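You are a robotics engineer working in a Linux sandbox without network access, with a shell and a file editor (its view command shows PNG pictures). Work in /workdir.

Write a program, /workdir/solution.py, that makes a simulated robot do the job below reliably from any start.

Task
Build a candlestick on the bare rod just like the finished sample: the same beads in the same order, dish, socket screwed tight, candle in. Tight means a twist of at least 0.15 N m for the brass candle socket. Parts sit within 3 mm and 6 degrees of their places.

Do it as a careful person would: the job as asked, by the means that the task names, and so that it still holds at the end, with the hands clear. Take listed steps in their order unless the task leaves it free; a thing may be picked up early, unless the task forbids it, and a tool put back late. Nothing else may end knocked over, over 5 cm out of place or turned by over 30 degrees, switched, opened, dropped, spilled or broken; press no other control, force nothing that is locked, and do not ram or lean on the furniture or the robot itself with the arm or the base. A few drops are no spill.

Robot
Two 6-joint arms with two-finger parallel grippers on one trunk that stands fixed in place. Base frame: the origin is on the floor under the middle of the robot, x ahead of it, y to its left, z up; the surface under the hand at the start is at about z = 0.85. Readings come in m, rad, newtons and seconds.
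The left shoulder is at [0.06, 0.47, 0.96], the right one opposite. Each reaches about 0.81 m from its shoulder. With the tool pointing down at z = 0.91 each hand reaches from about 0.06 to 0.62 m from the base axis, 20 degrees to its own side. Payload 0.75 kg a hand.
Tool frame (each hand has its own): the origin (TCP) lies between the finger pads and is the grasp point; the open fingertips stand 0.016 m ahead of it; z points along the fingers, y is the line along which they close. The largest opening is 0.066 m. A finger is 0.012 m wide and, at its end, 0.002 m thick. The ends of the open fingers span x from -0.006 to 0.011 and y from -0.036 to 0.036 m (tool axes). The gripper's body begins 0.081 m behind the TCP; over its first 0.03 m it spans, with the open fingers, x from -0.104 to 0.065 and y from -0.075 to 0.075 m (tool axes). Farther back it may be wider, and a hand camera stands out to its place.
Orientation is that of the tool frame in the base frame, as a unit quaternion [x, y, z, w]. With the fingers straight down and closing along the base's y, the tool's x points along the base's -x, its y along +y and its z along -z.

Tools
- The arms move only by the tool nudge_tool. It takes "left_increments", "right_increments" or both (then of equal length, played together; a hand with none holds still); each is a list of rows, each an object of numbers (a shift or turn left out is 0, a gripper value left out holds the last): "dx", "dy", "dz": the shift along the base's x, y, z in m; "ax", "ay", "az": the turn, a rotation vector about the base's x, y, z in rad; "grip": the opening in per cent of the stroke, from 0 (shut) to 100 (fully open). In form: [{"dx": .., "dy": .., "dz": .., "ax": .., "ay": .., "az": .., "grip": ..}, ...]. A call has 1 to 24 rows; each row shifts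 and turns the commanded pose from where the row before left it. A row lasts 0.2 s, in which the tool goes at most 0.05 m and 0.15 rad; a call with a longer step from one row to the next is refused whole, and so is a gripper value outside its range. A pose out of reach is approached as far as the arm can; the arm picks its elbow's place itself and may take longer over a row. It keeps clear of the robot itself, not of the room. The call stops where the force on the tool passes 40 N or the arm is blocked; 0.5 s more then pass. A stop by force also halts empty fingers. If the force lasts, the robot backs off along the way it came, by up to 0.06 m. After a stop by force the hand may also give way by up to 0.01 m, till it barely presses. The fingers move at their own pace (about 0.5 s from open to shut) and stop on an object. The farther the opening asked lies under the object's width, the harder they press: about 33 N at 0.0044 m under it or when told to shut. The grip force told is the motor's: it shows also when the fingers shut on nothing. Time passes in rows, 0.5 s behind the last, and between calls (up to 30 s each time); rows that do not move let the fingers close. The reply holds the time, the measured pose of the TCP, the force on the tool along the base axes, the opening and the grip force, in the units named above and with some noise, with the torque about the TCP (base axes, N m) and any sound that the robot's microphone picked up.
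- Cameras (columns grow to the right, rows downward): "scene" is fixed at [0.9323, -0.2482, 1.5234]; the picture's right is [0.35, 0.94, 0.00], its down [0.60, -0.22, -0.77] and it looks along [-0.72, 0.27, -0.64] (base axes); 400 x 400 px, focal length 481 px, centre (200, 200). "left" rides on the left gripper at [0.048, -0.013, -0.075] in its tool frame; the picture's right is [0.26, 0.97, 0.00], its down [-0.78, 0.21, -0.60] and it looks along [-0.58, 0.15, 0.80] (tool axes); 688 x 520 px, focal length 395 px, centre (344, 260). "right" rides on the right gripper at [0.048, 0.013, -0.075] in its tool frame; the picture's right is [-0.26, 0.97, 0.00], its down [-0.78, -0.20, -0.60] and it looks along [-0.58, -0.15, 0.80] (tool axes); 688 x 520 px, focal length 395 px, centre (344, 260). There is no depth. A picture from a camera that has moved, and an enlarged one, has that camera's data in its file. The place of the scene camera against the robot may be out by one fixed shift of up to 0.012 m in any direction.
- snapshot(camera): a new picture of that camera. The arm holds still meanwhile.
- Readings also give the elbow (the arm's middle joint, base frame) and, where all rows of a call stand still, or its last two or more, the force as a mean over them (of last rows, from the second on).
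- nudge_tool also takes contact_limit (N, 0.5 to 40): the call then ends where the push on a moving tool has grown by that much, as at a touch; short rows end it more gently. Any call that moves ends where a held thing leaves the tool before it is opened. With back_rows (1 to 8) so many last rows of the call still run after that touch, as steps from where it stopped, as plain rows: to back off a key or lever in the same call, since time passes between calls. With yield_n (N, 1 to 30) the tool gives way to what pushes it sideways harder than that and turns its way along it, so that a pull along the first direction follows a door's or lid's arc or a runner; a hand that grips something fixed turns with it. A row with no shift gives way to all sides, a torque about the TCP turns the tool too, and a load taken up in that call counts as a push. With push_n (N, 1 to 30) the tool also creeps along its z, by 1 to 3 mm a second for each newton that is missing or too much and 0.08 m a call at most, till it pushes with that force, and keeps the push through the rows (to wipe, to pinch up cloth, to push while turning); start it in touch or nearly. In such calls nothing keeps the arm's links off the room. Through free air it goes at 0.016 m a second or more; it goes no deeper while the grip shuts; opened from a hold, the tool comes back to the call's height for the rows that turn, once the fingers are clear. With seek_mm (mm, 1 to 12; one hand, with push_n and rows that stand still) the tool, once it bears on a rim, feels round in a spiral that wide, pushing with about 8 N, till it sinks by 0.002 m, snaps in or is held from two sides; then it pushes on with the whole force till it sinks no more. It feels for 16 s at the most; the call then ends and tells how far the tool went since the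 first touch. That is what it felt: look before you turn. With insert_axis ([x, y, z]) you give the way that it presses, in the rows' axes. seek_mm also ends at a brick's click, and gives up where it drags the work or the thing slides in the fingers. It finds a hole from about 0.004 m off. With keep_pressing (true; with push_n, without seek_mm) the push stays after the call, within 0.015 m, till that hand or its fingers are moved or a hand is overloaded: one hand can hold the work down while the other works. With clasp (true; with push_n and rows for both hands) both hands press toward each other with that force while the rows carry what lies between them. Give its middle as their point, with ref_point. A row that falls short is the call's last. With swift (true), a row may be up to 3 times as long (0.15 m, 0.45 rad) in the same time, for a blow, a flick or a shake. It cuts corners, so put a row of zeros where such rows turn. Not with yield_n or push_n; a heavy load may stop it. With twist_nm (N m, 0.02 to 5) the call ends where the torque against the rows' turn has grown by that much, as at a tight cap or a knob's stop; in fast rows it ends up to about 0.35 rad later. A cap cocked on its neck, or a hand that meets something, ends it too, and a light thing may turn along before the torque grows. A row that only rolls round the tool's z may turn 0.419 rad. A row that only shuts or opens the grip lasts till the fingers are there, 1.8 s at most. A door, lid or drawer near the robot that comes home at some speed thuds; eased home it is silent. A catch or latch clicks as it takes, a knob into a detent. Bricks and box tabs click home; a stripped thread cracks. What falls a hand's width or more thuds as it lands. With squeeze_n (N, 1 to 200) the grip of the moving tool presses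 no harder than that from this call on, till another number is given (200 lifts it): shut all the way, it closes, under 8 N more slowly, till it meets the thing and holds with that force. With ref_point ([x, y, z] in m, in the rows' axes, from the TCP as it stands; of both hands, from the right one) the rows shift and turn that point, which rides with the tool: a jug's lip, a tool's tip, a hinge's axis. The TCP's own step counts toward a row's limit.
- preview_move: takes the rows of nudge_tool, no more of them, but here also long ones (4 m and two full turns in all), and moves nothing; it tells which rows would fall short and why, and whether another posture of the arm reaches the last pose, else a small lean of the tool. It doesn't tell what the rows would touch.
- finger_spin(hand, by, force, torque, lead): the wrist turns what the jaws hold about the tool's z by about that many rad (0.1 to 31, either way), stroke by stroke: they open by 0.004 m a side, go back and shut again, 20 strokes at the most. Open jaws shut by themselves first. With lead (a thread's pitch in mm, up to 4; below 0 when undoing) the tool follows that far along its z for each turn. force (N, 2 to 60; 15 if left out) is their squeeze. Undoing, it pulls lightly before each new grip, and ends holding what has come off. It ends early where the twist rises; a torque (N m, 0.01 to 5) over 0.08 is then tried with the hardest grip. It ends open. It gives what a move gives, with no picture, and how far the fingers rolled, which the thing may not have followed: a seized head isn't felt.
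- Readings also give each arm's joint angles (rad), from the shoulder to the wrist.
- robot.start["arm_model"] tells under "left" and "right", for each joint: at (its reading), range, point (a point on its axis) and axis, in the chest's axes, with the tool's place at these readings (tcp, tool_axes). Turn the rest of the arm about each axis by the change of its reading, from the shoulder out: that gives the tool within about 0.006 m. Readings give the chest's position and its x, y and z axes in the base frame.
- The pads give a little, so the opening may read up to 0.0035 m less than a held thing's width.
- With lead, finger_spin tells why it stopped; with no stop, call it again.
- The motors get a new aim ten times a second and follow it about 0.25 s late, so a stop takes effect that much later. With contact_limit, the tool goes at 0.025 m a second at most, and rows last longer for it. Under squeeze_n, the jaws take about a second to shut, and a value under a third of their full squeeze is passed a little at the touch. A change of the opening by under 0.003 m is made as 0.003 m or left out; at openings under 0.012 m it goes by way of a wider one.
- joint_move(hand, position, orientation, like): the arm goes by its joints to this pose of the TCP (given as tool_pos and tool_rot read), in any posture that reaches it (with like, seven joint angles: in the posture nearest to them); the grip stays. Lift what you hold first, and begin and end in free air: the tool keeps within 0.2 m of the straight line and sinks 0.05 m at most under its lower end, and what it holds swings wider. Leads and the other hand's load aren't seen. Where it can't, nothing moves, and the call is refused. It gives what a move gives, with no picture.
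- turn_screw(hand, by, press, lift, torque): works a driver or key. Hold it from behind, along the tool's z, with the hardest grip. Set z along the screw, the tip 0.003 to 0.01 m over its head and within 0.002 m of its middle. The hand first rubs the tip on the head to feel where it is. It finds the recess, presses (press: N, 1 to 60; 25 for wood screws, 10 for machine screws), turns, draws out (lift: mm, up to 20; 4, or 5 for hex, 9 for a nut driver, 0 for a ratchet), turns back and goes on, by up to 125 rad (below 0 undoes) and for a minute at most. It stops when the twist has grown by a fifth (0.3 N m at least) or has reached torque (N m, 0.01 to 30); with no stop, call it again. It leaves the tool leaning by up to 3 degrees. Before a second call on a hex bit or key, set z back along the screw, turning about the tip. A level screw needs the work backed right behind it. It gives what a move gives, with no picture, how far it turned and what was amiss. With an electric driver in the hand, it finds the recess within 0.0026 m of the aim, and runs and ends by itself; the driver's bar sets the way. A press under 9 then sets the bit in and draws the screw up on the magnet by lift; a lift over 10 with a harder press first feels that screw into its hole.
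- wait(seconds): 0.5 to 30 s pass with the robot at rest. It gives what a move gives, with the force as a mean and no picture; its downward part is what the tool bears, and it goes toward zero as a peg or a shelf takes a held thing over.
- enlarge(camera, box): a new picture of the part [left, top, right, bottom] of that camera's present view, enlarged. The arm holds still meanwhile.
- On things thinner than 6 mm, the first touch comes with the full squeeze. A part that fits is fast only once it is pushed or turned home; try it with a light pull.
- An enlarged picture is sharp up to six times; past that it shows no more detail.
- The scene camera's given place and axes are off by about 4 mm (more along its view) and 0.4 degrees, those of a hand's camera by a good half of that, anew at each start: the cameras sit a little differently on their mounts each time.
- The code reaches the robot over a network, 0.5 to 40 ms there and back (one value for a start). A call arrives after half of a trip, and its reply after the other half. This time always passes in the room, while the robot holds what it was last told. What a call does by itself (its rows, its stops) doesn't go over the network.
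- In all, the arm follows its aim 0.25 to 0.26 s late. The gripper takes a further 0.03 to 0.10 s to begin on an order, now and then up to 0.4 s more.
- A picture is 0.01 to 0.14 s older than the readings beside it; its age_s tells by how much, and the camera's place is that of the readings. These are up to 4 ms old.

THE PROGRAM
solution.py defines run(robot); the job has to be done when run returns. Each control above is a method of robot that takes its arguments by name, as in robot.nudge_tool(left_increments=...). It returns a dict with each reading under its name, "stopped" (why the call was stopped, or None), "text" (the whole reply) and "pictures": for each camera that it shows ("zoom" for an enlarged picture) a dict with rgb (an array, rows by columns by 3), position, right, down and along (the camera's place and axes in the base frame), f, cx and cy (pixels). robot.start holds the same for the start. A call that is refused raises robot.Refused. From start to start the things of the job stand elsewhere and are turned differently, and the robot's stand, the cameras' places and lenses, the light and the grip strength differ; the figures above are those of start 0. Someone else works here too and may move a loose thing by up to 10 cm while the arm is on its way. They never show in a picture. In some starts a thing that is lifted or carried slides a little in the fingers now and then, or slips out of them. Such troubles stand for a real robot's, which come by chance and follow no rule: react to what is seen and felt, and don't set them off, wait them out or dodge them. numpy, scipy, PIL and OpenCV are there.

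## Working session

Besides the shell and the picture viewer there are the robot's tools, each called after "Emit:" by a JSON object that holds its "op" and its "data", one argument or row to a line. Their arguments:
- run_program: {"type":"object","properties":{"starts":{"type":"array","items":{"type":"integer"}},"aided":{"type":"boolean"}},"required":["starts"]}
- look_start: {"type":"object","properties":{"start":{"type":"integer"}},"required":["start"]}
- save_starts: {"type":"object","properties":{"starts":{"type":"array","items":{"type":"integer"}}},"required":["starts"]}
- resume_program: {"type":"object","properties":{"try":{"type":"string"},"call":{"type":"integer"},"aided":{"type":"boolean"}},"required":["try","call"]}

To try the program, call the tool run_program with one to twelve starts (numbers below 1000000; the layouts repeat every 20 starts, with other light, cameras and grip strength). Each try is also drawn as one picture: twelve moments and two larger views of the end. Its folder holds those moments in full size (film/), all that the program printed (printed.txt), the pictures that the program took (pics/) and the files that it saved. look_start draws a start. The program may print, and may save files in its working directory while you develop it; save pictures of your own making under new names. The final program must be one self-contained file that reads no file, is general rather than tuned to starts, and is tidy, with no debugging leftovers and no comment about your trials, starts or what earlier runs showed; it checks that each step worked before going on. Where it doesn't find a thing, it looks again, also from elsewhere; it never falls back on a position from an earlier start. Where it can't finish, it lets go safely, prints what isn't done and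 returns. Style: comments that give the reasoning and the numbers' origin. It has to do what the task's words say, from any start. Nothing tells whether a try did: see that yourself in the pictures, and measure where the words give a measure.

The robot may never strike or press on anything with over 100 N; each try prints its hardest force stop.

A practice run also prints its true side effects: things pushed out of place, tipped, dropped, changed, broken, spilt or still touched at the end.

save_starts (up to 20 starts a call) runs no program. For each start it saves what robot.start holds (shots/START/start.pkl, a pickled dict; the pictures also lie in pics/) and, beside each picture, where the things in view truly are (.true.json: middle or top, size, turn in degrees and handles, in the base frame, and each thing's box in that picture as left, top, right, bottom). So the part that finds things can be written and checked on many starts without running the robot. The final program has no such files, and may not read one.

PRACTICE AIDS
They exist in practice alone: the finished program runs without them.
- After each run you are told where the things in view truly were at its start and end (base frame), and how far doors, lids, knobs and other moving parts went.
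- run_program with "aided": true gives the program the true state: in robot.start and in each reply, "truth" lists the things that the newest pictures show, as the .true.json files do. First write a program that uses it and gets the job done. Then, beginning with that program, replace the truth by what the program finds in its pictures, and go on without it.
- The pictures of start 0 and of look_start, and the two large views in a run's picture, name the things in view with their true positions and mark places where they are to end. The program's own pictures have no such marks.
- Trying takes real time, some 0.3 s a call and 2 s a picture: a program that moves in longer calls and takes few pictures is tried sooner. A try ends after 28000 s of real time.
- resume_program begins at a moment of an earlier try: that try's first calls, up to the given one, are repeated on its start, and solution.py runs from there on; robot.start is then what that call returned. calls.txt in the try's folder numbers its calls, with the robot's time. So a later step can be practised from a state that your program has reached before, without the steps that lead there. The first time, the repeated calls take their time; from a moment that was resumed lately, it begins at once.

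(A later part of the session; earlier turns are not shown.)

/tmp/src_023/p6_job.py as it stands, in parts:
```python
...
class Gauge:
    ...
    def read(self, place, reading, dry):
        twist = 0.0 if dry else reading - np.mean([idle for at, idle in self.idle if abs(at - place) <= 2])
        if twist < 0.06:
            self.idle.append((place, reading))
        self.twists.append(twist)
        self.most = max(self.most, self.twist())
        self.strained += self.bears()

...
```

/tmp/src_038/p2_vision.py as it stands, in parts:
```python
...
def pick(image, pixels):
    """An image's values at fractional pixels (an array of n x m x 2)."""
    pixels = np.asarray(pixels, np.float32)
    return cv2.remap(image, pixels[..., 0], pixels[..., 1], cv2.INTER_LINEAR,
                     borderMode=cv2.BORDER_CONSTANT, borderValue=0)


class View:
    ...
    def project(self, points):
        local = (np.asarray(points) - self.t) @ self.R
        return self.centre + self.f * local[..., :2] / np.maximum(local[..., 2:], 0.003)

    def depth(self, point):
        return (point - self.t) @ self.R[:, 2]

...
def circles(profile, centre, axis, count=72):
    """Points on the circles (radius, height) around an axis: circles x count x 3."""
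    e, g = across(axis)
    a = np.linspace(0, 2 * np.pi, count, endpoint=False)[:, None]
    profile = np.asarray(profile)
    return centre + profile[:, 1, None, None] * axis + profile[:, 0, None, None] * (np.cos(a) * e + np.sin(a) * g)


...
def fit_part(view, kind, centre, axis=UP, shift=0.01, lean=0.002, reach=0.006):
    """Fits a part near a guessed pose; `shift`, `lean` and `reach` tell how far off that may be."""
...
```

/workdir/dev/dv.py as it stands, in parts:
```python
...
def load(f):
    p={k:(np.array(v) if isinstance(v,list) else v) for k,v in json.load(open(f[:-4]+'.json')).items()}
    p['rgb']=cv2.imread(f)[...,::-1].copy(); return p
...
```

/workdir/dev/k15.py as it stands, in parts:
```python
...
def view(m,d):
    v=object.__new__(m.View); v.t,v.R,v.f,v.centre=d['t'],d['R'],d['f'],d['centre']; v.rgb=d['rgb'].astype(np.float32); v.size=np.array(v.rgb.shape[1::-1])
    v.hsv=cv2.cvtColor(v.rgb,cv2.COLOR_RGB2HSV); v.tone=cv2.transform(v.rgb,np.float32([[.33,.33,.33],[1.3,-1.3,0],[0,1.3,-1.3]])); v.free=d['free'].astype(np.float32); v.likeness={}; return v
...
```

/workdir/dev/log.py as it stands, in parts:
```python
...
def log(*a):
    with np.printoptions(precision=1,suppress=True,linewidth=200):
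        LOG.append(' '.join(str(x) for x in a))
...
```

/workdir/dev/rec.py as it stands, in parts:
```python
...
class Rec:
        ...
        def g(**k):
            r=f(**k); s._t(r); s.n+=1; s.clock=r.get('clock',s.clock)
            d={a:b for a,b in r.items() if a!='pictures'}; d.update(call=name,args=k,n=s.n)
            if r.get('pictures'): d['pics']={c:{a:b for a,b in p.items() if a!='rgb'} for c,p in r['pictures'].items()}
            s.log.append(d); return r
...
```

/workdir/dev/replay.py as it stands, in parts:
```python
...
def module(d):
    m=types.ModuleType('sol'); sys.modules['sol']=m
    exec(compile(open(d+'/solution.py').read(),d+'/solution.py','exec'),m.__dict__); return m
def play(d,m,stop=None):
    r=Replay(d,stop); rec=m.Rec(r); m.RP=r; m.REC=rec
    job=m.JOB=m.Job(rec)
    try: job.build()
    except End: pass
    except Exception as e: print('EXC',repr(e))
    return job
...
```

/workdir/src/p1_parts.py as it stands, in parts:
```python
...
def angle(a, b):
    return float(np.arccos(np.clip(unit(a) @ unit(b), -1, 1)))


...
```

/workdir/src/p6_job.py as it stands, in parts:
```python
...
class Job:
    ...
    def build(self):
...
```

Emit:
{"op": "run_program", "data": {
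  "starts": [51,42,44,47],
  "aided": true
}}

```text
start 51: the program ran to its end; ended at 196 s after 146 calls; force stops 0; side effects: bead teal is still touched; picture: runs/039_start51/film.png
truly, at the start (base frame, m): candlestick foot middle [0.365, 0.063, 0.939], turned -91.0 degrees; teal cone bead middle [0.316, -0.132, 0.86], turned 136.0 degrees; yellow ball bead middle [0.409, 0.189, 0.863], turned 135.0 degrees; purple ring bead middle [0.511, -0.01, 0.857], turned -82.0 degrees; pink drum bead middle [0.331, 0.192, 0.861], turned -65.0 degrees; black disc bead middle [0.311, -0.035, 0.856], turned -90.0 degrees; orange spindle bead middle [0.303, 0.305, 0.86], turned 175.0 degrees; green ball bead middle [0.418, -0.11, 0.863], turned -169.0 degrees; grey drip dish middle [0.489, 0.17, 0.855], turned -87.0 degrees; cream candle middle [0.391, -0.273, 0.89], turned 109.0 degrees; brass candle socket middle [0.515, -0.235, 0.865], turned -159.0 degrees; finished sample candlestick middle [0.428, 0.297, 0.98], turned -87.0 degrees; blue ball bead middle [0.406, -0.03, 0.863], turned -90.0 degrees; candle block middle [0.488, -0.12, 0.862], turned -90.0 degrees; clean paper cup middle [0.59, 0.335, 0.892], turned -95.0 degrees; clean paper cup middle [0.6, 0.24, 0.892], turned -40.0 degrees
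truly, at the end (base frame, m): candlestick foot middle [0.365, 0.063, 0.939], turned -91.0 degrees; teal cone bead middle [0.235, -0.379, 1.121], turned 126.0 degrees; yellow ball bead middle [0.409, 0.189, 0.863], turned 135.0 degrees; purple ring bead middle [0.511, -0.01, 0.857], turned -82.0 degrees; pink drum bead middle [0.331, 0.192, 0.861], turned -65.0 degrees; black disc bead middle [0.311, -0.035, 0.856], turned -90.0 degrees; orange spindle bead middle [0.303, 0.305, 0.86], turned 175.0 degrees; green ball bead middle [0.418, -0.11, 0.863], turned -169.0 degrees; grey drip dish middle [0.477, 0.176, 0.855], turned -71.0 degrees; cream candle middle [0.391, -0.273, 0.89], turned 109.0 degrees; brass candle socket middle [0.515, -0.235, 0.865], turned -159.0 degrees; finished sample candlestick middle [0.428, 0.297, 0.98], turned -87.0 degrees
truly, parts that move: scale tare button slides from 0 (shut) to 2 (open) mm: -0 at the start, -0 to -0 on the way, -0 at the end
Setback: there is no room to put it down.
Setback: there is no room to put it down.
Setback: there is no room to put it down.
Stopped: there is no room to put it down. Not done: beads, dish, socket, candle.
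Setback: there is no room to put it down.
Setback: there is no room to put it down.
Setback: there is no room to put it down.

start 42: the program ran to its end; ended at 241 s after 167 calls; force stops 0; side effects: none; picture: runs/039_start42/film.png
truly, at the start (base frame, m): candlestick foot middle [0.354, 0.037, 0.939], turned -87.0 degrees; teal cone bead middle [0.349, -0.198, 0.86], turned -87.0 degrees; yellow ball bead middle [0.287, 0.149, 0.863], turned -47.0 degrees; purple ring bead middle [0.44, -0.087, 0.857], turned 125.0 degrees; pink drum bead middle [0.249, 0.225, 0.861], turned -59.0 degrees; black disc bead middle [0.291, -0.069, 0.856], turned 178.0 degrees; orange spindle bead middle [0.355, 0.139, 0.86], turned -93.0 degrees; green ball bead middle [0.302, -0.315, 0.863], turned 63.0 degrees; grey drip dish middle [0.444, 0.141, 0.855], turned -89.0 degrees; cream candle middle [0.314, -0.128, 0.89], turned 7.0 degrees; brass candle socket middle [0.393, -0.266, 0.865], turned -164.0 degrees; blue ball bead middle [0.356, -0.08, 0.863], turned -90.0 degrees; finished sample candlestick middle [0.41, 0.256, 0.98], turned -85.0 degrees; candle block middle [0.438, -0.17, 0.862], turned -90.0 degrees; red ring bead middle [0.452, 0.03, 0.857], turned -90.0 degrees; clean paper cup middle [0.55, 0.0, 0.892], turned -80.0 degrees
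truly, at the end (base frame, m): candlestick foot middle [0.354, 0.037, 0.939], turned -87.0 degrees; teal cone bead middle [0.292, -0.25, 0.86], turned -99.0 degrees; yellow ball bead middle [0.287, 0.149, 0.863], turned -47.0 degrees; purple ring bead middle [0.44, -0.087, 0.857], turned 125.0 degrees; pink drum bead middle [0.249, 0.225, 0.861], turned -59.0 degrees; black disc bead middle [0.291, -0.069, 0.856], turned 178.0 degrees; orange spindle bead middle [0.355, 0.139, 0.86], turned -93.0 degrees; green ball bead middle [0.302, -0.315, 0.863], turned 63.0 degrees; grey drip dish middle [0.464, 0.09, 0.855], turned -92.0 degrees; cream candle middle [0.314, -0.128, 0.89], turned 7.0 degrees; brass candle socket middle [0.372, -0.252, 0.864], turned -109.0 degrees; finished sample candlestick middle [0.41, 0.256, 0.98], turned -85.0 degrees; candle block middle [0.438, -0.17, 0.862], turned -90.0 degrees; clean paper cup middle [0.54, 0.285, 0.892], turned -95.0 degrees; blue ball bead middle [0.356, -0.08, 0.863], turned -90.0 degrees; scale tare button middle [0.544, -0.235, 0.869], slid to -0.0 (shut 0.0, open 0.002)
truly, parts that move: scale tare button slides from 0 (shut) to 2 (open) mm: -0 at the start, -0 to -0 on the way, -0 at the end

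start 44: the program ran to its end; ended at 227 s after 167 calls; force stops 0; side effects: none; picture: runs/039_start44/film.png
truly, at the start (base frame, m): candlestick foot middle [0.32, -0.03, 0.939], turned -97.0 degrees; teal cone bead middle [0.312, -0.348, 0.86], turned -11.0 degrees; yellow ball bead middle [0.274, 0.245, 0.863], turned 101.0 degrees; purple ring bead middle [0.471, -0.152, 0.857], turned -83.0 degrees; pink drum bead middle [0.379, 0.116, 0.861], turned 168.0 degrees; black disc bead middle [0.279, -0.136, 0.856], turned -93.0 degrees; orange spindle bead middle [0.292, 0.091, 0.86], turned -97.0 degrees; green ball bead middle [0.267, -0.213, 0.863], turned -6.0 degrees; grey drip dish middle [0.446, 0.101, 0.854], turned -4.0 degrees; cream candle middle [0.295, -0.274, 0.89], turned -43.0 degrees; brass candle socket middle [0.405, -0.297, 0.865], turned 151.0 degrees; finished sample candlestick middle [0.404, 0.215, 0.98], turned -75.0 degrees; blue ball bead middle [0.356, -0.13, 0.863], turned -90.0 degrees; red ring bead middle [0.452, -0.02, 0.857], turned -90.0 degrees; candle block middle [0.438, -0.22, 0.862], turned -90.0 degrees; clean paper cup middle [0.54, 0.235, 0.892], turned -95.0 degrees
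truly, at the end (base frame, m): candlestick foot middle [0.32, -0.03, 0.939], turned -97.0 degrees; teal cone bead middle [0.271, -0.167, 0.868], turned -68.0 degrees; yellow ball bead middle [0.274, 0.245, 0.863], turned 101.0 degrees; purple ring bead middle [0.471, -0.152, 0.857], turned -83.0 degrees; pink drum bead middle [0.379, 0.116, 0.861], turned 168.0 degrees; black disc bead middle [0.278, -0.135, 0.856], turned -94.0 degrees; orange spindle bead middle [0.292, 0.091, 0.86], turned -97.0 degrees; green ball bead middle [0.267, -0.213, 0.863], turned -6.0 degrees; grey drip dish middle [0.242, 0.177, 0.855], turned 107.0 degrees; cream candle middle [0.295, -0.274, 0.89], turned -43.0 degrees; brass candle socket middle [0.405, -0.297, 0.865], turned 151.0 degrees; finished sample candlestick middle [0.404, 0.215, 0.98], turned -75.0 degrees; candle block middle [0.438, -0.22, 0.862], turned -90.0 degrees; blue ball bead middle [0.356, -0.13, 0.863], turned -90.0 degrees; scale tare button middle [0.544, -0.285, 0.869], slid to -0.0 (shut 0.0, open 0.002); clean paper cup middle [0.54, 0.235, 0.892], turned -95.0 degrees
truly, parts that move: scale tare button slides from 0 (shut) to 2 (open) mm: -0 at the start, -0 to -0 on the way, -0 at the end
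Setback: there is no room to put it down.
Setback: there is no room to put it down.
Setback: there is no room to put it down.
Stopped: there is no room to put it down. Not done: beads, dish, socket, candle.
Setback: there is no room to put it down.
Setback: there is no room to put it down.
Setback: there is no room to put it down.
Setback: stopped in row 5 (right hand): the held thing left the tool; the commanded pose is now the measured one.

start 47: the program ran to its end; ended at 228 s after 165 calls; force stops 0; side effects: bead teal is still touched; picture: runs/039_start47/film.png
truly, at the start (base frame, m): candlestick foot middle [0.406, -0.045, 0.939], turned -94.0 degrees; teal cone bead middle [0.357, -0.311, 0.86], turned -25.0 degrees; yellow ball bead middle [0.399, 0.051, 0.863], turned 32.0 degrees; purple ring bead middle [0.473, -0.158, 0.857], turned -100.0 degrees; pink drum bead middle [0.503, 0.06, 0.861], turned -13.0 degrees; black disc bead middle [0.35, -0.189, 0.856], turned -88.0 degrees; orange spindle bead middle [0.303, -0.109, 0.86], turned 108.0 degrees; green ball bead middle [0.504, -0.342, 0.863], turned -44.0 degrees; grey drip dish middle [0.306, 0.162, 0.854], turned 88.0 degrees; cream candle middle [0.454, -0.429, 0.89], turned -119.0 degrees; brass candle socket middle [0.329, -0.458, 0.865], turned -165.0 degrees; blue ball bead middle [0.406, -0.18, 0.863], turned -90.0 degrees; finished sample candlestick middle [0.45, 0.166, 0.98], turned -76.0 degrees; candle block middle [0.488, -0.27, 0.862], turned -90.0 degrees; red ring bead middle [0.502, -0.07, 0.857], turned -90.0 degrees; clean paper cup middle [0.6, -0.1, 0.892], turned -80.0 degrees
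truly, at the end (base frame, m): candlestick foot middle [0.406, -0.045, 0.939], turned -94.0 degrees; teal cone bead middle [0.23, -0.378, 1.121], turned -48.0 degrees; yellow ball bead middle [0.399, 0.051, 0.863], turned 32.0 degrees; purple ring bead middle [0.473, -0.158, 0.857], turned -100.0 degrees; pink drum bead middle [0.503, 0.06, 0.861], turned -13.0 degrees; black disc bead middle [0.35, -0.189, 0.856], turned -88.0 degrees; orange spindle bead middle [0.303, -0.109, 0.86], turned 108.0 degrees; green ball bead middle [0.504, -0.342, 0.863], turned -44.0 degrees; grey drip dish middle [0.314, 0.127, 0.855], turned 107.0 degrees; cream candle middle [0.454, -0.429, 0.89], turned -119.0 degrees; brass candle socket middle [0.329, -0.458, 0.865], turned -165.0 degrees; finished sample candlestick middle [0.45, 0.166, 0.98], turned -76.0 degrees; blue ball bead middle [0.406, -0.18, 0.863], turned -90.0 degrees; candle block middle [0.488, -0.27, 0.862], turned -90.0 degrees
truly, parts that move: scale tare button slides from 0 (shut) to 2 (open) mm: -0 at the start, -0 to -0 on the way, -0 at the end
Setback: there is no room to put it down.
Setback: there is no room to put it down.
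Setback: there is no room to put it down.
Stopped: there is no room to put it down. Not done: beads, dish, socket, candle.
Setback: there is no room to put it down.
Setback: there is no room to put it down.
Setback: there is no room to put it down.
```

```bash
cd /workdir; for s in 51 42 44 47; do echo == $s; grep -E "RESULT|put away|^pick|width|SETBACK|Error" runs/039_start$s/log.txt | cut -c1-210; done
```

```text
== 51
pick dish left yaw -3.01 tilt -0.60 [487.5 169.2 854.1] (array([-0.5, -0. , -0. ]), np.float64(0.95)) 3 miss 0.42
   width 55.3 of 55.7 [0.1 0.  0.3]
RESULT setback dev: no room
put away dish [475.  175.  854.1] lean 0.00 lift 0.000 [-2.7 -0.3] merit 1.08
pick teal right yaw 1.72 tilt -0.60 [ 314.7 -133.4  860. ] (array([-0. ,  0.6,  0. ]), np.float64(0.89)) 3 miss 0.55
   width 49.0 of 49.9 [-1.4 -0.4 -0.3]
RESULT flipped teal (array([ 327., -178.,  860.]), 180) 106
RESULT found teal [ 318.1 -178.1  860. ] [  0.   0. 100.] (array([ 327., -178.,  860.]), 180) 111
pick teal right yaw 0.85 tilt -0.54 [ 317.8 -178.1  860. ] (array([ 6.9, -1.8, -0. ]), np.float64(1.0)) 2 miss 0.56
RESULT setback it isn't where it was
RESULT found teal [ 324.8 -179.8  860. ] [   0.    0. -100.] (array([ 327., -178.,  860.]), 180) 116
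pick teal right yaw 0.83 tilt -0.54 [ 324.4 -179.2  860. ] (array([0., 0., 0.]), np.float64(1.0)) 2 miss 0.55
   width 48.6 of 49.9 [-0.5 -0.2 -0.9]
RESULT setback there is no room to put it down
SETBACK put_away (<<run_path>.Arm object at 0x7f86cf96bb10>,) there is no room to put it down 138
SETBACK put_away (<<run_path>.Arm object at 0x7f86cf96bb10>,) there is no room to put it down 139
SETBACK put_away (<<run_path>.Arm object at 0x7f86cf96bb10>,) there is no room to put it down 140
SETBACK put_away (<<run_path>.Arm object at 0x7f86cf96bb10>,) there is no room to put it down 142
SETBACK put_away (<<run_path>.Arm object at 0x7f86cf96bb10>,) there is no room to put it down 143
SETBACK put_away (<<run_path>.Arm object at 0x7f86cf96bb10>,) there is no room to put it down 144
== 42
pick dish left yaw -3.10 tilt -0.60 [448.9 142.3 854.1] False 2 miss 0.84
RESULT setback it isn't where it was
pick teal right yaw -1.05 tilt -0.65 [ 353.2 -197.7  860.1] (array([-2.4,  0.9, -0.1]), np.float64(0.99)) 2 miss 0.93
   width 48.8 of 49.9 [-0.   0.8  0.3]
RESULT flipped teal (array([ 297., -204.,  860.]), 180) 89
RESULT found teal [ 301.6 -203.6  860. ] [   0.    0. -100.] (array([ 297., -204.,  860.]), 180) 93
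pick teal right yaw -1.07 tilt -0.74 [ 301.2 -203.3  860. ] (array([0., 0., 0.]), np.float64(0.96)) 3 miss 0.93
   width 48.8 of 49.9 [-0.8  1.  -1.1]
put away teal [ 325.  -250.   908.3] lean 1.07 lift 0.032 [-0.   1.3] merit 1.35
RESULT found teal [ 295.5 -249.3  860. ] [  0.   0. 100.] (array([ 292., -250.,  860.]), 0) 118
pick socket right yaw 0.15 tilt -0.60 [ 397.  -265.5  865. ] (array([-1.5,  0.1, -0. ]), np.float64(0.97)) 1 miss 0.88
   width 27.0 of 27.5 [-0.5 -0.8 -0.6]
pick socket right yaw 1.59 tilt -0.63 [ 399.7 -243.1  863.7] (array([0., 0., 0.]), np.float64(0.95)) 1 miss 0.88
   width 27.0 of 27.5 [ 0.6 -0.4  0.4]
RESULT setback dev: no room
put away socket [ 375.  -250.   863.8] lean 1.57 lift 0.000 [-0.  -0.6] merit 1.38
== 44
pick dish left yaw -2.77 tilt -0.60 [441.3 102.1 854.1] (array([ 1.1, -0.3, -0. ]), np.float64(0.97)) 2 miss 0.64
   width 55.1 of 55.7 [-0.4 -0.8 -0.8]
RESULT flipped dish (array([266., 176., 854.]), 180) 88
RESULT found dish [262.1 175.9 854.1] [  0.   0. 100.] (array([266., 176., 854.]), 180) 93
pick dish left yaw -0.97 tilt -0.64 [262.  176.1 854.1] (array([-0. ,  0.3, -0. ]), np.float64(0.9)) 4 miss 0.57
   width 55.1 of 55.7 [1.2 0.2 0.4]
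put away dish [275.  175.  893.8] lean 1.30 lift 0.016 [0.  1.2] merit 1.31
RESULT found dish [237.7 177.  854.1] [  0.   0. 100.] (array([242., 177., 855.]), 0) 116
pick teal right yaw 0.05 tilt -0.65 [ 310.3 -348.5  860. ] (array([1.5, 0.6, 0. ]), np.float64(0.99)) 2 miss 0.43
   width 49.3 of 49.9 [-0.4 -0.   0. ]
RESULT flipped teal (array([ 330., -202.,  860.]), 180) 134
RESULT found teal [ 320.7 -201.5  860. ] [  0.   0. 100.] (array([ 330., -202.,  860.]), 180) 139
pick teal right yaw 0.80 tilt -0.64 [ 320.6 -201.5  860. ] (array([ 7.2, -0.1, -0. ]), np.float64(0.97)) 5 miss 0.42
RESULT setback it isn't where it was
RESULT found teal [ 327.8 -201.6  860. ] [   0.    0. -100.] (array([ 330., -202.,  860.]), 180) 144
pick teal right yaw 0.79 tilt -0.54 [ 327.6 -201.7  860. ] (array([0., 0., 0.]), np.float64(1.0)) 5 miss 0.45
   width 49.0 of 49.9 [ 0.4 -0.4  0. ]
RESULT setback there is no room to put it down
SETBACK put_away (<<run_path>.Arm object at 0x7f465374bb10>,) there is no room to put it down 156
SETBACK put_away (<<run_path>.Arm object at 0x7f465374bb10>,) there is no room to put it down 157
SETBACK put_away (<<run_path>.Arm object at 0x7f465374bb10>,) there is no room to put it down 158
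SETBACK put_away (<<run_path>.Arm object at 0x7f465374bb10>,) there is no room to put it down 160
SETBACK put_away (<<run_path>.Arm object at 0x7f465374bb10>,) there is no room to put it down 161
SETBACK put_away (<<run_path>.Arm object at 0x7f465374bb10>,) there is no room to put it down 162
SETBACK park (<<run_path>.Arm object at 0x7f465374bb10>,) stopped in row 5 (right hand): the held thing left the tool; the commanded pose is now the measured one 164
== 47
pick dish left yaw -1.30 tilt -0.60 [306.2 159.7 854.1] (array([-0. ,  0.2,  0. ]), np.float64(0.86)) 2 miss 0.68
   width 55.4 of 55.7 [-0.4  0.4  1.1]
RESULT flipped dish (array([319.,  45., 854.]), 180) 82
RESULT found dish [320.4  41.9 854.1] [  0.   0. 100.] (array([319.,  45., 854.]), 180) 87
pick dish left yaw -2.32 tilt -0.64 [320.6  41.8 854.1] (array([0.6, 0.5, 0. ]), np.float64(0.95)) 2 miss 0.63
   width 55.4 of 55.7 [-0.1 -1.4  0.7]
put away dish [350.  125.  893.8] lean 1.30 lift 0.016 [-0.   1.2] merit 1.32
RESULT found dish [315.1 124.4 854.1] [  0.   0. 100.] (array([314., 127., 855.]), 0) 115
pick teal right yaw 2.08 tilt -0.65 [ 360.8 -314.1  860. ] (array([-0.2, -1. ,  0. ]), np.float64(0.99)) 2 miss 1.39
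   width 49.0 of 49.9 [-0.8 -0.6 -0.6]
RESULT flipped teal (array([ 369., -316.,  860.]), 180) 135
RESULT found teal [ 364.4 -317.4  860. ] [  0.   0. 100.] (array([ 369., -316.,  860.]), 180) 140
pick teal right yaw 0.86 tilt -0.64 [ 364.  -317.5  860. ] (array([ 7. , -2.9, -0. ]), np.float64(0.99)) 2 miss 1.48
RESULT setback it isn't where it was
RESULT found teal [ 371.  -320.4  860. ] [   0.    0. -100.] (array([ 369., -316.,  860.]), 180) 145
pick teal right yaw 0.45 tilt -0.54 [ 370.3 -319.8  860. ] (array([0., 0., 0.]), np.float64(1.0)) 2 miss 1.48
   width 49.0 of 49.9 [-0.7  0.6 -0.4]
RESULT setback there is no room to put it down
SETBACK put_away (<<run_path>.Arm object at 0x7f664474fb10>,) there is no room to put it down 157
SETBACK put_away (<<run_path>.Arm object at 0x7f664474fb10>,) there is no room to put it down 158
SETBACK put_away (<<run_path>.Arm object at 0x7f664474fb10>,) there is no room to put it down 159
SETBACK put_away (<<run_path>.Arm object at 0x7f664474fb10>,) there is no room to put it down 161
SETBACK put_away (<<run_path>.Arm object at 0x7f664474fb10>,) there is no room to put it down 162
SETBACK put_away (<<run_path>.Arm object at 0x7f664474fb10>,) there is no room to put it down 163
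```

View /workdir/runs/039_start42/film.png

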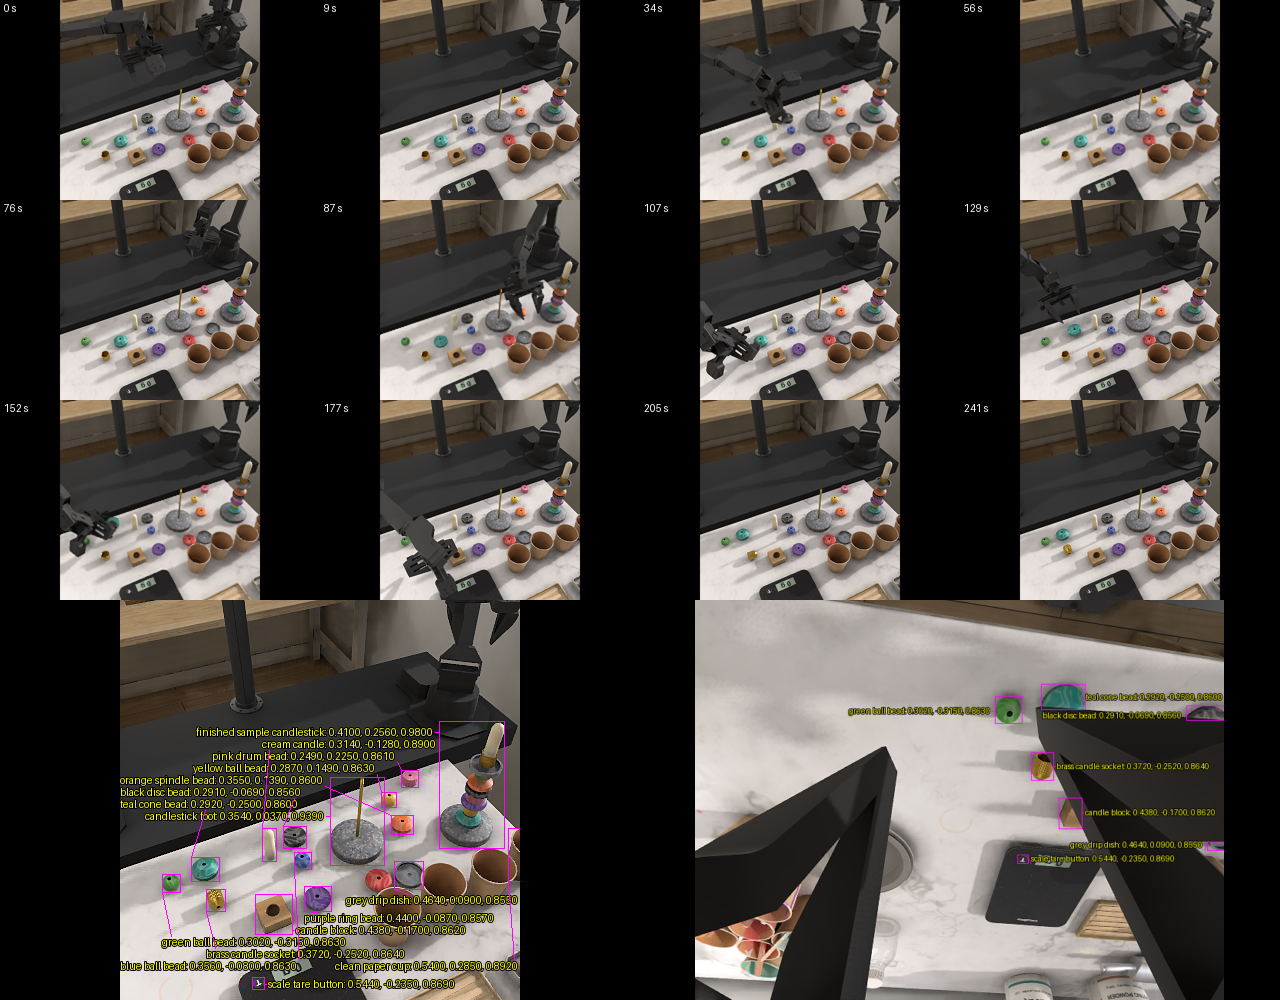

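```bash
cd /workdir; cat dev/replay.py; cat > dev/k20.py <<'E'
# collects the views in which a standing dish, cone or socket is searched
exec(open('/workdir/dev/replay.py').read().split("if __name__")[0])
import io,contextlib,os
name=sys.argv[1]; d='/workdir/runs/'+name; m=module(d)
se=m.search; S={}
def f(view,kind,allowed,count=3,axis=m.UP):
    fits=se(view,kind,allowed,count,axis); t=m.REC.truth.get(kind)
    if kind in('dish','teal','socket') and fits and t and abs(axis[2])==1 and view.camera.calibrated and (t['tilt']<5 or t['tilt']>175) and t['centre'][2]<.87:
        fit=fits[0]
        if np.linalg.norm(fit.centre-t['centre'])<.02 and fit.seen>.4 and view.f/view.depth(fit.centre)>1500 and (m.RP.file,kind) not in S:
            u=view.project(fit.centre); r=int(view.f/view.depth(fit.centre)*.065); a=np.clip((u-r).astype(int),0,None); b=(u+r).astype(int); sl=np.s_[a[1]:b[1],a[0]:b[0]]
            S[m.RP.file,kind]=dict(run=name,kind=kind,file=m.RP.file,f=view.f,centre=view.centre-a,t=view.t,R=view.R,rgb=view.rgb[sl].astype(np.float16),free=view.free[sl].astype(np.uint8),start=fit.centre.copy(),truth=t,hand=view.camera.__class__.__name__=='Arm')
    return fits
m.search=f
with contextlib.redirect_stdout(io.StringIO()): play(d,m)
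os.makedirs('/tmp/stand',exist_ok=True); pickle.dump(list(S.values()),open('/tmp/stand/%s.pkl'%name,'wb')); print(name,len(S),end='; ')
E
export OMP_NUM_THREADS=1; time (ls runs | grep -E "^039|038_start51" | xargs -P2 -n1 timeout 250 python3 dev/k20.py)
```

```text
"""Replays a recorded try through the solution.py saved with it."""
import sys,glob,json,pickle,os,types,copy
import numpy as np,cv2
np.set_printoptions(precision=1,suppress=True,linewidth=220)
class End(BaseException): pass
class Replay:
    class Refused(Exception): pass
    def __init__(s,d,stop=None):
        s.d=d; D=pickle.load(open(d+'/log.pkl','rb')); s.L=D['log']; s.start=D['start']; s.i=0; s.stop=stop
        fs=sorted(glob.glob(d+'/pics/*.png'),key=lambda f:int(os.path.basename(f).split('_')[0]))
        s.fs=[f for f in fs if int(os.path.basename(f).split('_')[0])>0]; s.k=0; s.file=None
    def __getattr__(s,name):
        def g(**k):
            if s.i>=len(s.L) or s.i==s.stop: raise End()
            r=dict(s.L[s.i]); s.i+=1
            if r['call']!=name: print('DIVERGED',s.i,r['call'],name); raise End()
            if name in('snapshot','enlarge'):
                r['pictures']={}
                for c,p in r['pics'].items():
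                    s.file=s.fs[s.k]; s.k+=1; assert s.file.endswith(c+'.png'),(s.file,c,s.i)
                    r['pictures'][c]=dict(p,rgb=cv2.imread(s.file)[...,::-1].copy())
            return r
        return g
def module(d):
    m=types.ModuleType('sol'); sys.modules['sol']=m
    exec(compile(open(d+'/solution.py').read(),d+'/solution.py','exec'),m.__dict__); return m
def play(d,m,stop=None):
    r=Replay(d,stop); rec=m.Rec(r); m.RP=r; m.REC=rec
    job=m.JOB=m.Job(rec)
    try: job.build()
    except End: pass
    except Exception as e: print('EXC',repr(e))
    return job
if __name__=='__main__':
    d='/workdir/runs/'+sys.argv[1]; m=module(d); play(d,m)
    old=open(d+'/log.txt').read().split('\n'); n=0
    for a,b in zip(m.LOG,old):
        if a!=b: print(a);print(b);break
        n+=1
    print(n,len(old),m.RP.i,len(m.RP.L))
039_start42 7; 038_start51 6; 039_start44 11; 039_start51 5; 039_start47 8; 
real	0m27.963s
user	0m52.064s
sys	0m3.143s
```

```bash
cd /workdir; export OMP_NUM_THREADS=1; sed -i 's/job.build()$/job.build()/' dev/replay.py; time (ls runs | grep -E "^03[78]" | grep -v 038_start51 | xargs -P2 -n1 timeout 250 python3 dev/k20.py) 2>&1 | tail -5
cat > dev/k21.py <<'E'
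import sys,glob,pickle,types
import numpy as np,cv2
sys.path.insert(0,'/workdir/dev')
from k15 import build,view
def data():
    for f in sorted(glob.glob('/tmp/stand/*.pkl')): yield from pickle.load(open(f,'rb'))
if __name__=='__main__':
    kind=sys.argv[1]; D=[d for d in data() if d['kind']==kind]; dn=[d for d in D if d['truth']['tilt']>90]; up=[d for d in D if d['truth']['tilt']<90]
    print(len(dn),len(up)); T=[]
    for d in (dn+up[::max(1,len(up)//(24-len(dn)))])[:24]:
        im=cv2.resize((np.clip(d['rgb'].astype(np.float32),0,1)*255).astype(np.uint8)[...,::-1],(250,250)); cv2.putText(im,'%s %d'%(d['run'][2:],d['truth']['tilt']),(3,14),0,.5,(0,0,255)); T.append(im)
    T+=[T[0]*0]*(-len(T)%6); cv2.imwrite('/workdir/dev/m.png',np.vstack([np.hstack(T[i:i+6]) for i in range(0,len(T),6)]))
E
python3 dev/k21.py dish
```

```text
037_start42 7; 037_start41 4; 037_start43 5; 037_start44 7; 037_start45 8; 037_start46 5; 037_start47 3; 037_start48 5; 037_start49 7; 037_start56 6; 038_start43 6; 038_start50 4; 038_start52 5; 038_start53 6; 038_start54 6; 038_start55 4; 038_start57 7; 6 51
real	2m17.259s
user	4m4.349s
sys	0m13.431s
```

View /workdir/dev/m.png

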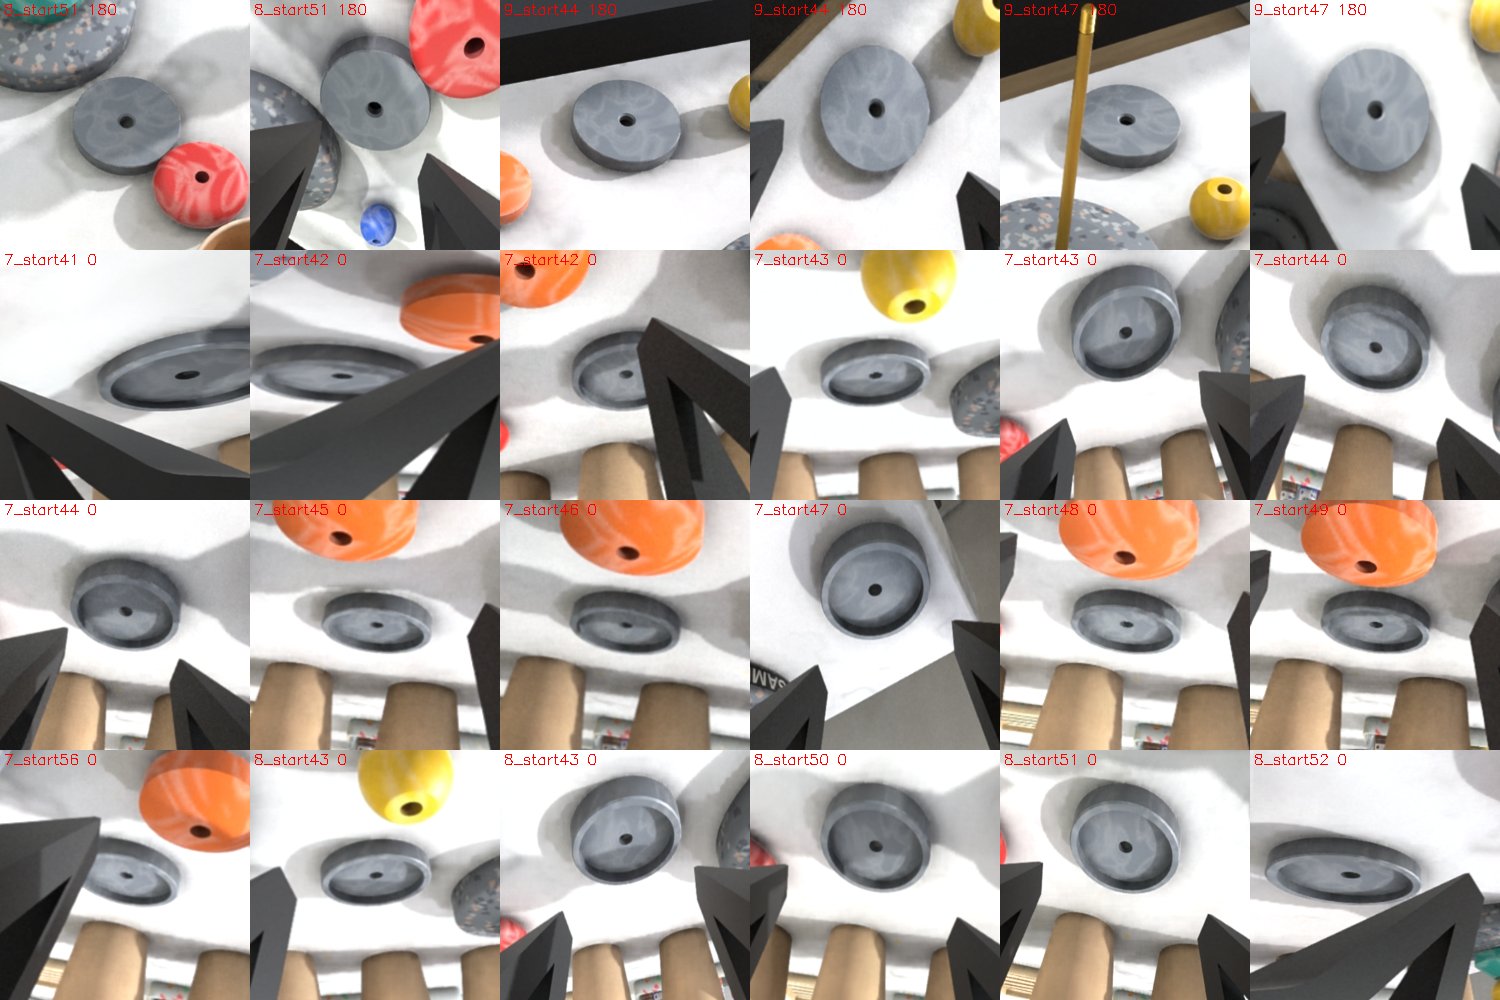

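```bash
cd /workdir; cat > dev/k22.py <<'E'
import sys; sys.path.insert(0,'/workdir/dev')
from k21 import *
np.set_printoptions(precision=2,suppress=True,linewidth=220)
m=build(); kind=sys.argv[1]
for d in sorted((d for d in data() if d['kind']==kind),key=lambda d:(-d['truth']['tilt']//90,d['hand'])):
    v=view(m,d); out=[]
    for ax in (m.UP,m.DOWN):
        f=m.fit_part(v,kind,d['start'],ax,(.02,.02,.0015),.004,.003)
        if .3<f.support<.85: f=max([f]+[g for g in (m.fit_part(v,kind,c,ax,(.02,.02,.0015),.004,.003) for c in m.circles([(0.005, 0)], f.centre, m.UP, 6)[0]) if g.support>.85],key=lambda f:f.support)
        s='sup %.2f hole %.2f'%(f.support,f.hole)
        if kind=='dish':
            u=v.project(m.circles([(.026,.0041),(.0228,.0041)],f.centre,m.UP)); t=m.pick(v.tone,u)[...,0]; ok=m.pick(v.free,u).min(0)>.99
            c=np.abs(np.log(t[0]/t[1]))[ok]; s+=' rim %s'%np.percentile(c,[50,75])
        out.append(s)
    el=np.degrees(m.angle(v.t-d['start'],m.UP))
    print(d['run'][1:],'%3d'%d['truth']['tilt'],'hand ' if d['hand'] else 'scene','%2.0f seen %.2f'%(el,f.seen),' | '.join(out))
E
python3 dev/k22.py dish 2>&1 | cut -c1-150
```

```text
/workdir/dev/k22.py:13: RuntimeWarning: invalid value encountered in divide
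  c=np.abs(np.log(t[0]/t[1]))[ok]; s+=' rim %s'%np.percentile(c,[50,75])
/workdir/dev/k22.py:13: RuntimeWarning: divide by zero encountered in log
  c=np.abs(np.log(t[0]/t[1]))[ok]; s+=' rim %s'%np.percentile(c,[50,75])
38_start51 180 scene 33 seen 0.89 sup 0.98 hole 1.00 rim [0.02 0.06] | sup 0.98 hole 1.00 rim [0.02 0.06]
39_start44 180 scene 41 seen 1.00 sup 0.99 hole 1.00 rim [0.04 0.06] | sup 0.99 hole 1.00 rim [0.04 0.06]
39_start47 180 scene 48 seen 0.78 sup 0.99 hole 1.00 rim [0.02 0.05] | sup 0.99 hole 1.00 rim [0.02 0.05]
38_start51 180 hand  44 seen 0.85 sup 0.98 hole 1.00 rim [0.03 0.05] | sup 0.98 hole 1.00 rim [0.02 0.04]
39_start44 180 hand  18 seen 1.00 sup 0.95 hole 1.00 rim [0.03 0.06] | sup 0.89 hole 1.00 rim [0.04 0.06]
39_start47 180 hand  17 seen 1.00 sup 0.86 hole 1.00 rim [0.02 0.05] | sup 0.95 hole 1.00 rim [0.03 0.05]
37_start44   0 scene 33 seen 1.00 sup 0.96 hole 1.00 rim [0.71 0.87] | sup 0.96 hole 1.00 rim [0.69 0.87]
38_start53   0 scene 43 seen 0.53 sup 1.00 hole 1.00 rim [0.84 0.91] | sup 1.00 hole 1.00 rim [0.81 0.89]
39_start44   0 scene 42 seen 1.00 sup 0.85 hole 1.00 rim [0.67 0.95] | sup 0.97 hole 1.00 rim [0.66 0.95]
39_start47   0 scene 50 seen 1.00 sup 1.00 hole 1.00 rim [0.73 1.1 ] | sup 0.99 hole 1.00 rim [0.74 1.1 ]
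37_start41   0 hand  55 seen 0.58 sup 1.00 hole 1.00 rim [0.59 0.98] | sup 0.98 hole 1.00 rim [0.53 0.93]
37_start41   0 hand  51 seen 1.00 sup 0.95 hole 1.00 rim [0.65 0.92] | sup 0.95 hole 1.00 rim [0.65 0.88]
37_start42   0 hand  67 seen 0.46 sup 0.98 hole 1.00 rim [0.14 0.37] | sup 0.98 hole 1.00 rim [0.16 0.37]
37_start42   0 hand  62 seen 1.00 sup 0.97 hole 1.00 rim [0.35 0.67] | sup 0.99 hole 1.00 rim [0.39 0.7 ]
37_start42   0 hand  52 seen 0.56 sup 1.00 hole 1.00 rim [0.33 0.41] | sup 1.00 hole 1.00 rim [0.32 0.44]
37_start42   0 hand  49 seen 1.00 sup 0.98 hole 1.00 rim [0.38 0.9 ] | sup 0.98 hole 1.00 rim [0.38 0.9 ]
37_start43   0 hand  62 seen 1.00 sup 1.00 hole 1.00 rim [0.67 0.86] | sup 1.00 hole 1.00 rim [0.7  0.88]
37_start43   0 hand  63 seen 1.00 sup 1.00 hole 1.00 rim [0.66 0.85] | sup 1.00 hole 1.00 rim [0.69 0.87]
37_start43   0 hand  54 seen 1.00 sup 1.00 hole 1.00 rim [0.67 0.81] | sup 1.00 hole 1.00 rim [0.66 0.8 ]
37_start44   0 hand  64 seen 0.44 sup 0.60 hole 1.00 rim [0.76 0.97] | sup 0.73 hole 1.00 rim [0.74 0.96]
37_start44   0 hand  52 seen 1.00 sup 0.91 hole 1.00 rim [0.37 1.04] | sup 0.92 hole 1.00 rim [0.35 1.06]
37_start44   0 hand  54 seen 1.00 sup 1.00 hole 1.00 rim [0.54 0.88] | sup 1.00 hole 1.00 rim [0.56 0.89]
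37_start45   0 hand  67 seen 0.48 sup 0.98 hole 1.00 rim [0.17 0.3 ] | sup 0.98 hole 1.00 rim [0.11 0.3 ]
37_start45   0 hand  66 seen 1.00 sup 0.99 hole 1.00 rim [0.31 0.81] | sup 1.00 hole 1.00 rim [0.34 0.88]
37_start45   0 hand  52 seen 1.00 sup 0.97 hole 1.00 rim [0.48 1.09] | sup 0.98 hole 1.00 rim [0.48 1.08]
37_start46   0 hand  66 seen 1.00 sup 0.98 hole 1.00 rim [0.28 0.65] | sup 0.99 hole 1.00 rim [0.3  0.68]
37_start46   0 hand  52 seen 1.00 sup 0.96 hole 1.00 rim [0.45 1.  ] | sup 0.97 hole 1.00 rim [0.44 1.01]
37_start47   0 hand  49 seen 1.00 sup 0.99 hole 1.00 rim [0.68 1.28] | sup 0.98 hole 1.00 rim [0.7  1.27]
37_start48   0 hand  68 seen 0.49 sup 1.00 hole 1.00 rim [0.18 0.56] | sup 1.00 hole 1.00 rim [0.16 0.33]
37_start48   0 hand  65 seen 1.00 sup 1.00 hole 1.00 rim [0.35 0.73] | sup 1.00 hole 1.00 rim [0.38 0.77]
37_start48   0 hand  49 seen 1.00 sup 0.96 hole 1.00 rim [0.48 0.86] | sup 0.98 hole 1.00 rim [0.46 0.86]
37_start49   0 hand  65 seen 1.00 sup 0.95 hole 1.00 rim [0.3  0.93] | sup 0.95 hole 1.00 rim [0.33 0.95]
37_start49   0 hand  41 seen 1.00 sup 0.97 hole 1.00 rim [0.56 1.29] | sup 0.96 hole 1.00 rim [0.57 1.26]
37_start56   0 hand  64 seen 0.70 sup 0.88 hole 1.00 rim [0.51 0.87] | sup 0.87 hole 1.00 rim [0.55 0.91]
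37_start56   0 hand  51 seen 1.00 sup 0.95 hole 1.00 rim [0.42 0.87] | sup 0.95 hole 1.00 rim [0.42 0.87]
38_start43   0 hand  62 seen 1.00 sup 0.99 hole 1.00 rim [0.64 0.8 ] | sup 0.99 hole 1.00 rim [0.68 0.8 ]
38_start43   0 hand  60 seen 0.48 sup 1.00 hole 1.00 rim [0.67 0.79] | sup 1.00 hole 1.00 rim [0.68 0.83]
38_start43   0 hand  55 seen 1.00 sup 1.00 hole 1.00 rim [0.69 0.79] | sup 1.00 hole 1.00 rim [0.69 0.8 ]
38_start50   0 hand  64 seen 0.81 sup 0.98 hole 1.00 rim [0.36 0.76] | sup 0.97 hole 1.00 rim [0.39 0.81]
38_start50   0 hand  51 seen 1.00 sup 0.95 hole 1.00 rim [0.51 0.95] | sup 0.95 hole 1.00 rim [0.53 0.95]
38_start51   0 hand  63 seen 0.95 sup 0.88 hole 1.00 rim [0.39 0.83] | sup 0.88 hole 1.00 rim [0.42 0.87]
38_start51   0 hand  51 seen 1.00 sup 0.95 hole 1.00 rim [0.48 0.91] | sup 0.95 hole 1.00 rim [0.48 0.9 ]
38_start52   0 hand  70 seen 0.48 sup 1.00 hole 1.00 rim [0.1  0.24] | sup 1.00 hole 1.00 rim [0.18 0.29]
38_start52   0 hand  62 seen 0.75 sup 0.98 hole 1.00 rim [0.34 0.53] | sup 0.98 hole 1.00 rim [0.33 0.49]
38_start52   0 hand  51 seen 1.00 sup 0.98 hole 1.00 rim [0.44 0.79] | sup 0.98 hole 1.00 rim [0.42 0.8 ]
38_start53   0 hand  66 seen 1.00 sup 0.97 hole 1.00 rim [0.38 0.76] | sup 0.98 hole 1.00 rim [0.41 0.81]
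38_start53   0 hand  50 seen 1.00 sup 0.97 hole 1.00 rim [0.5  0.82] | sup 0.97 hole 1.00 rim [0.52 0.82]
38_start54   0 hand  61 seen 0.74 sup 0.94 hole 1.00 rim [0.39 0.75] | sup 0.95 hole 1.00 rim [0.38 0.77]
38_start54   0 hand  62 seen 0.74 sup 1.00 hole 1.00 rim [0.39 0.74] | sup 1.00 hole 1.00 rim [0.39 0.81]
38_start54   0 hand  53 seen 1.00 sup 0.99 hole 1.00 rim [0.71 0.8 ] | sup 0.99 hole 1.00 rim [0.71 0.79]
38_start55   0 hand  51 seen 1.00 sup 0.95 hole 1.00 rim [0.39 1.07] | sup 0.96 hole 1.00 rim [0.39 1.07]
38_start57   0 hand  69 seen 0.43 sup 1.00 hole 1.00 rim [0.19 0.86] | sup 0.98 hole 1.00 rim [0.24 0.87]
38_start57   0 hand  59 seen 1.00 sup 0.95 hole 1.00 rim [0.42 0.86] | sup 0.96 hole 1.00 rim [0.49 0.87]
38_start57   0 hand  36 seen 1.00 sup 0.95 hole 1.00 rim [0.55 0.85] | sup 0.95 hole 1.00 rim [0.57 0.84]
39_start44   0 hand  16 seen 1.00 sup 0.96 hole 1.00 rim [0.47 0.99] | sup 0.86 hole 1.00 rim [0.44 1.01]
39_start47   0 hand  17 seen 1.00 sup 0.85 hole 1.00 rim [0.75 1.1 ] | sup 0.86 hole 1.00 rim [0.74 1.11]
39_start51   0 hand  17 seen 1.00 sup 0.94 hole 1.00 rim [0.61 0.86] | sup 0.89 hole 1.00 rim [0.61 0.88]
```

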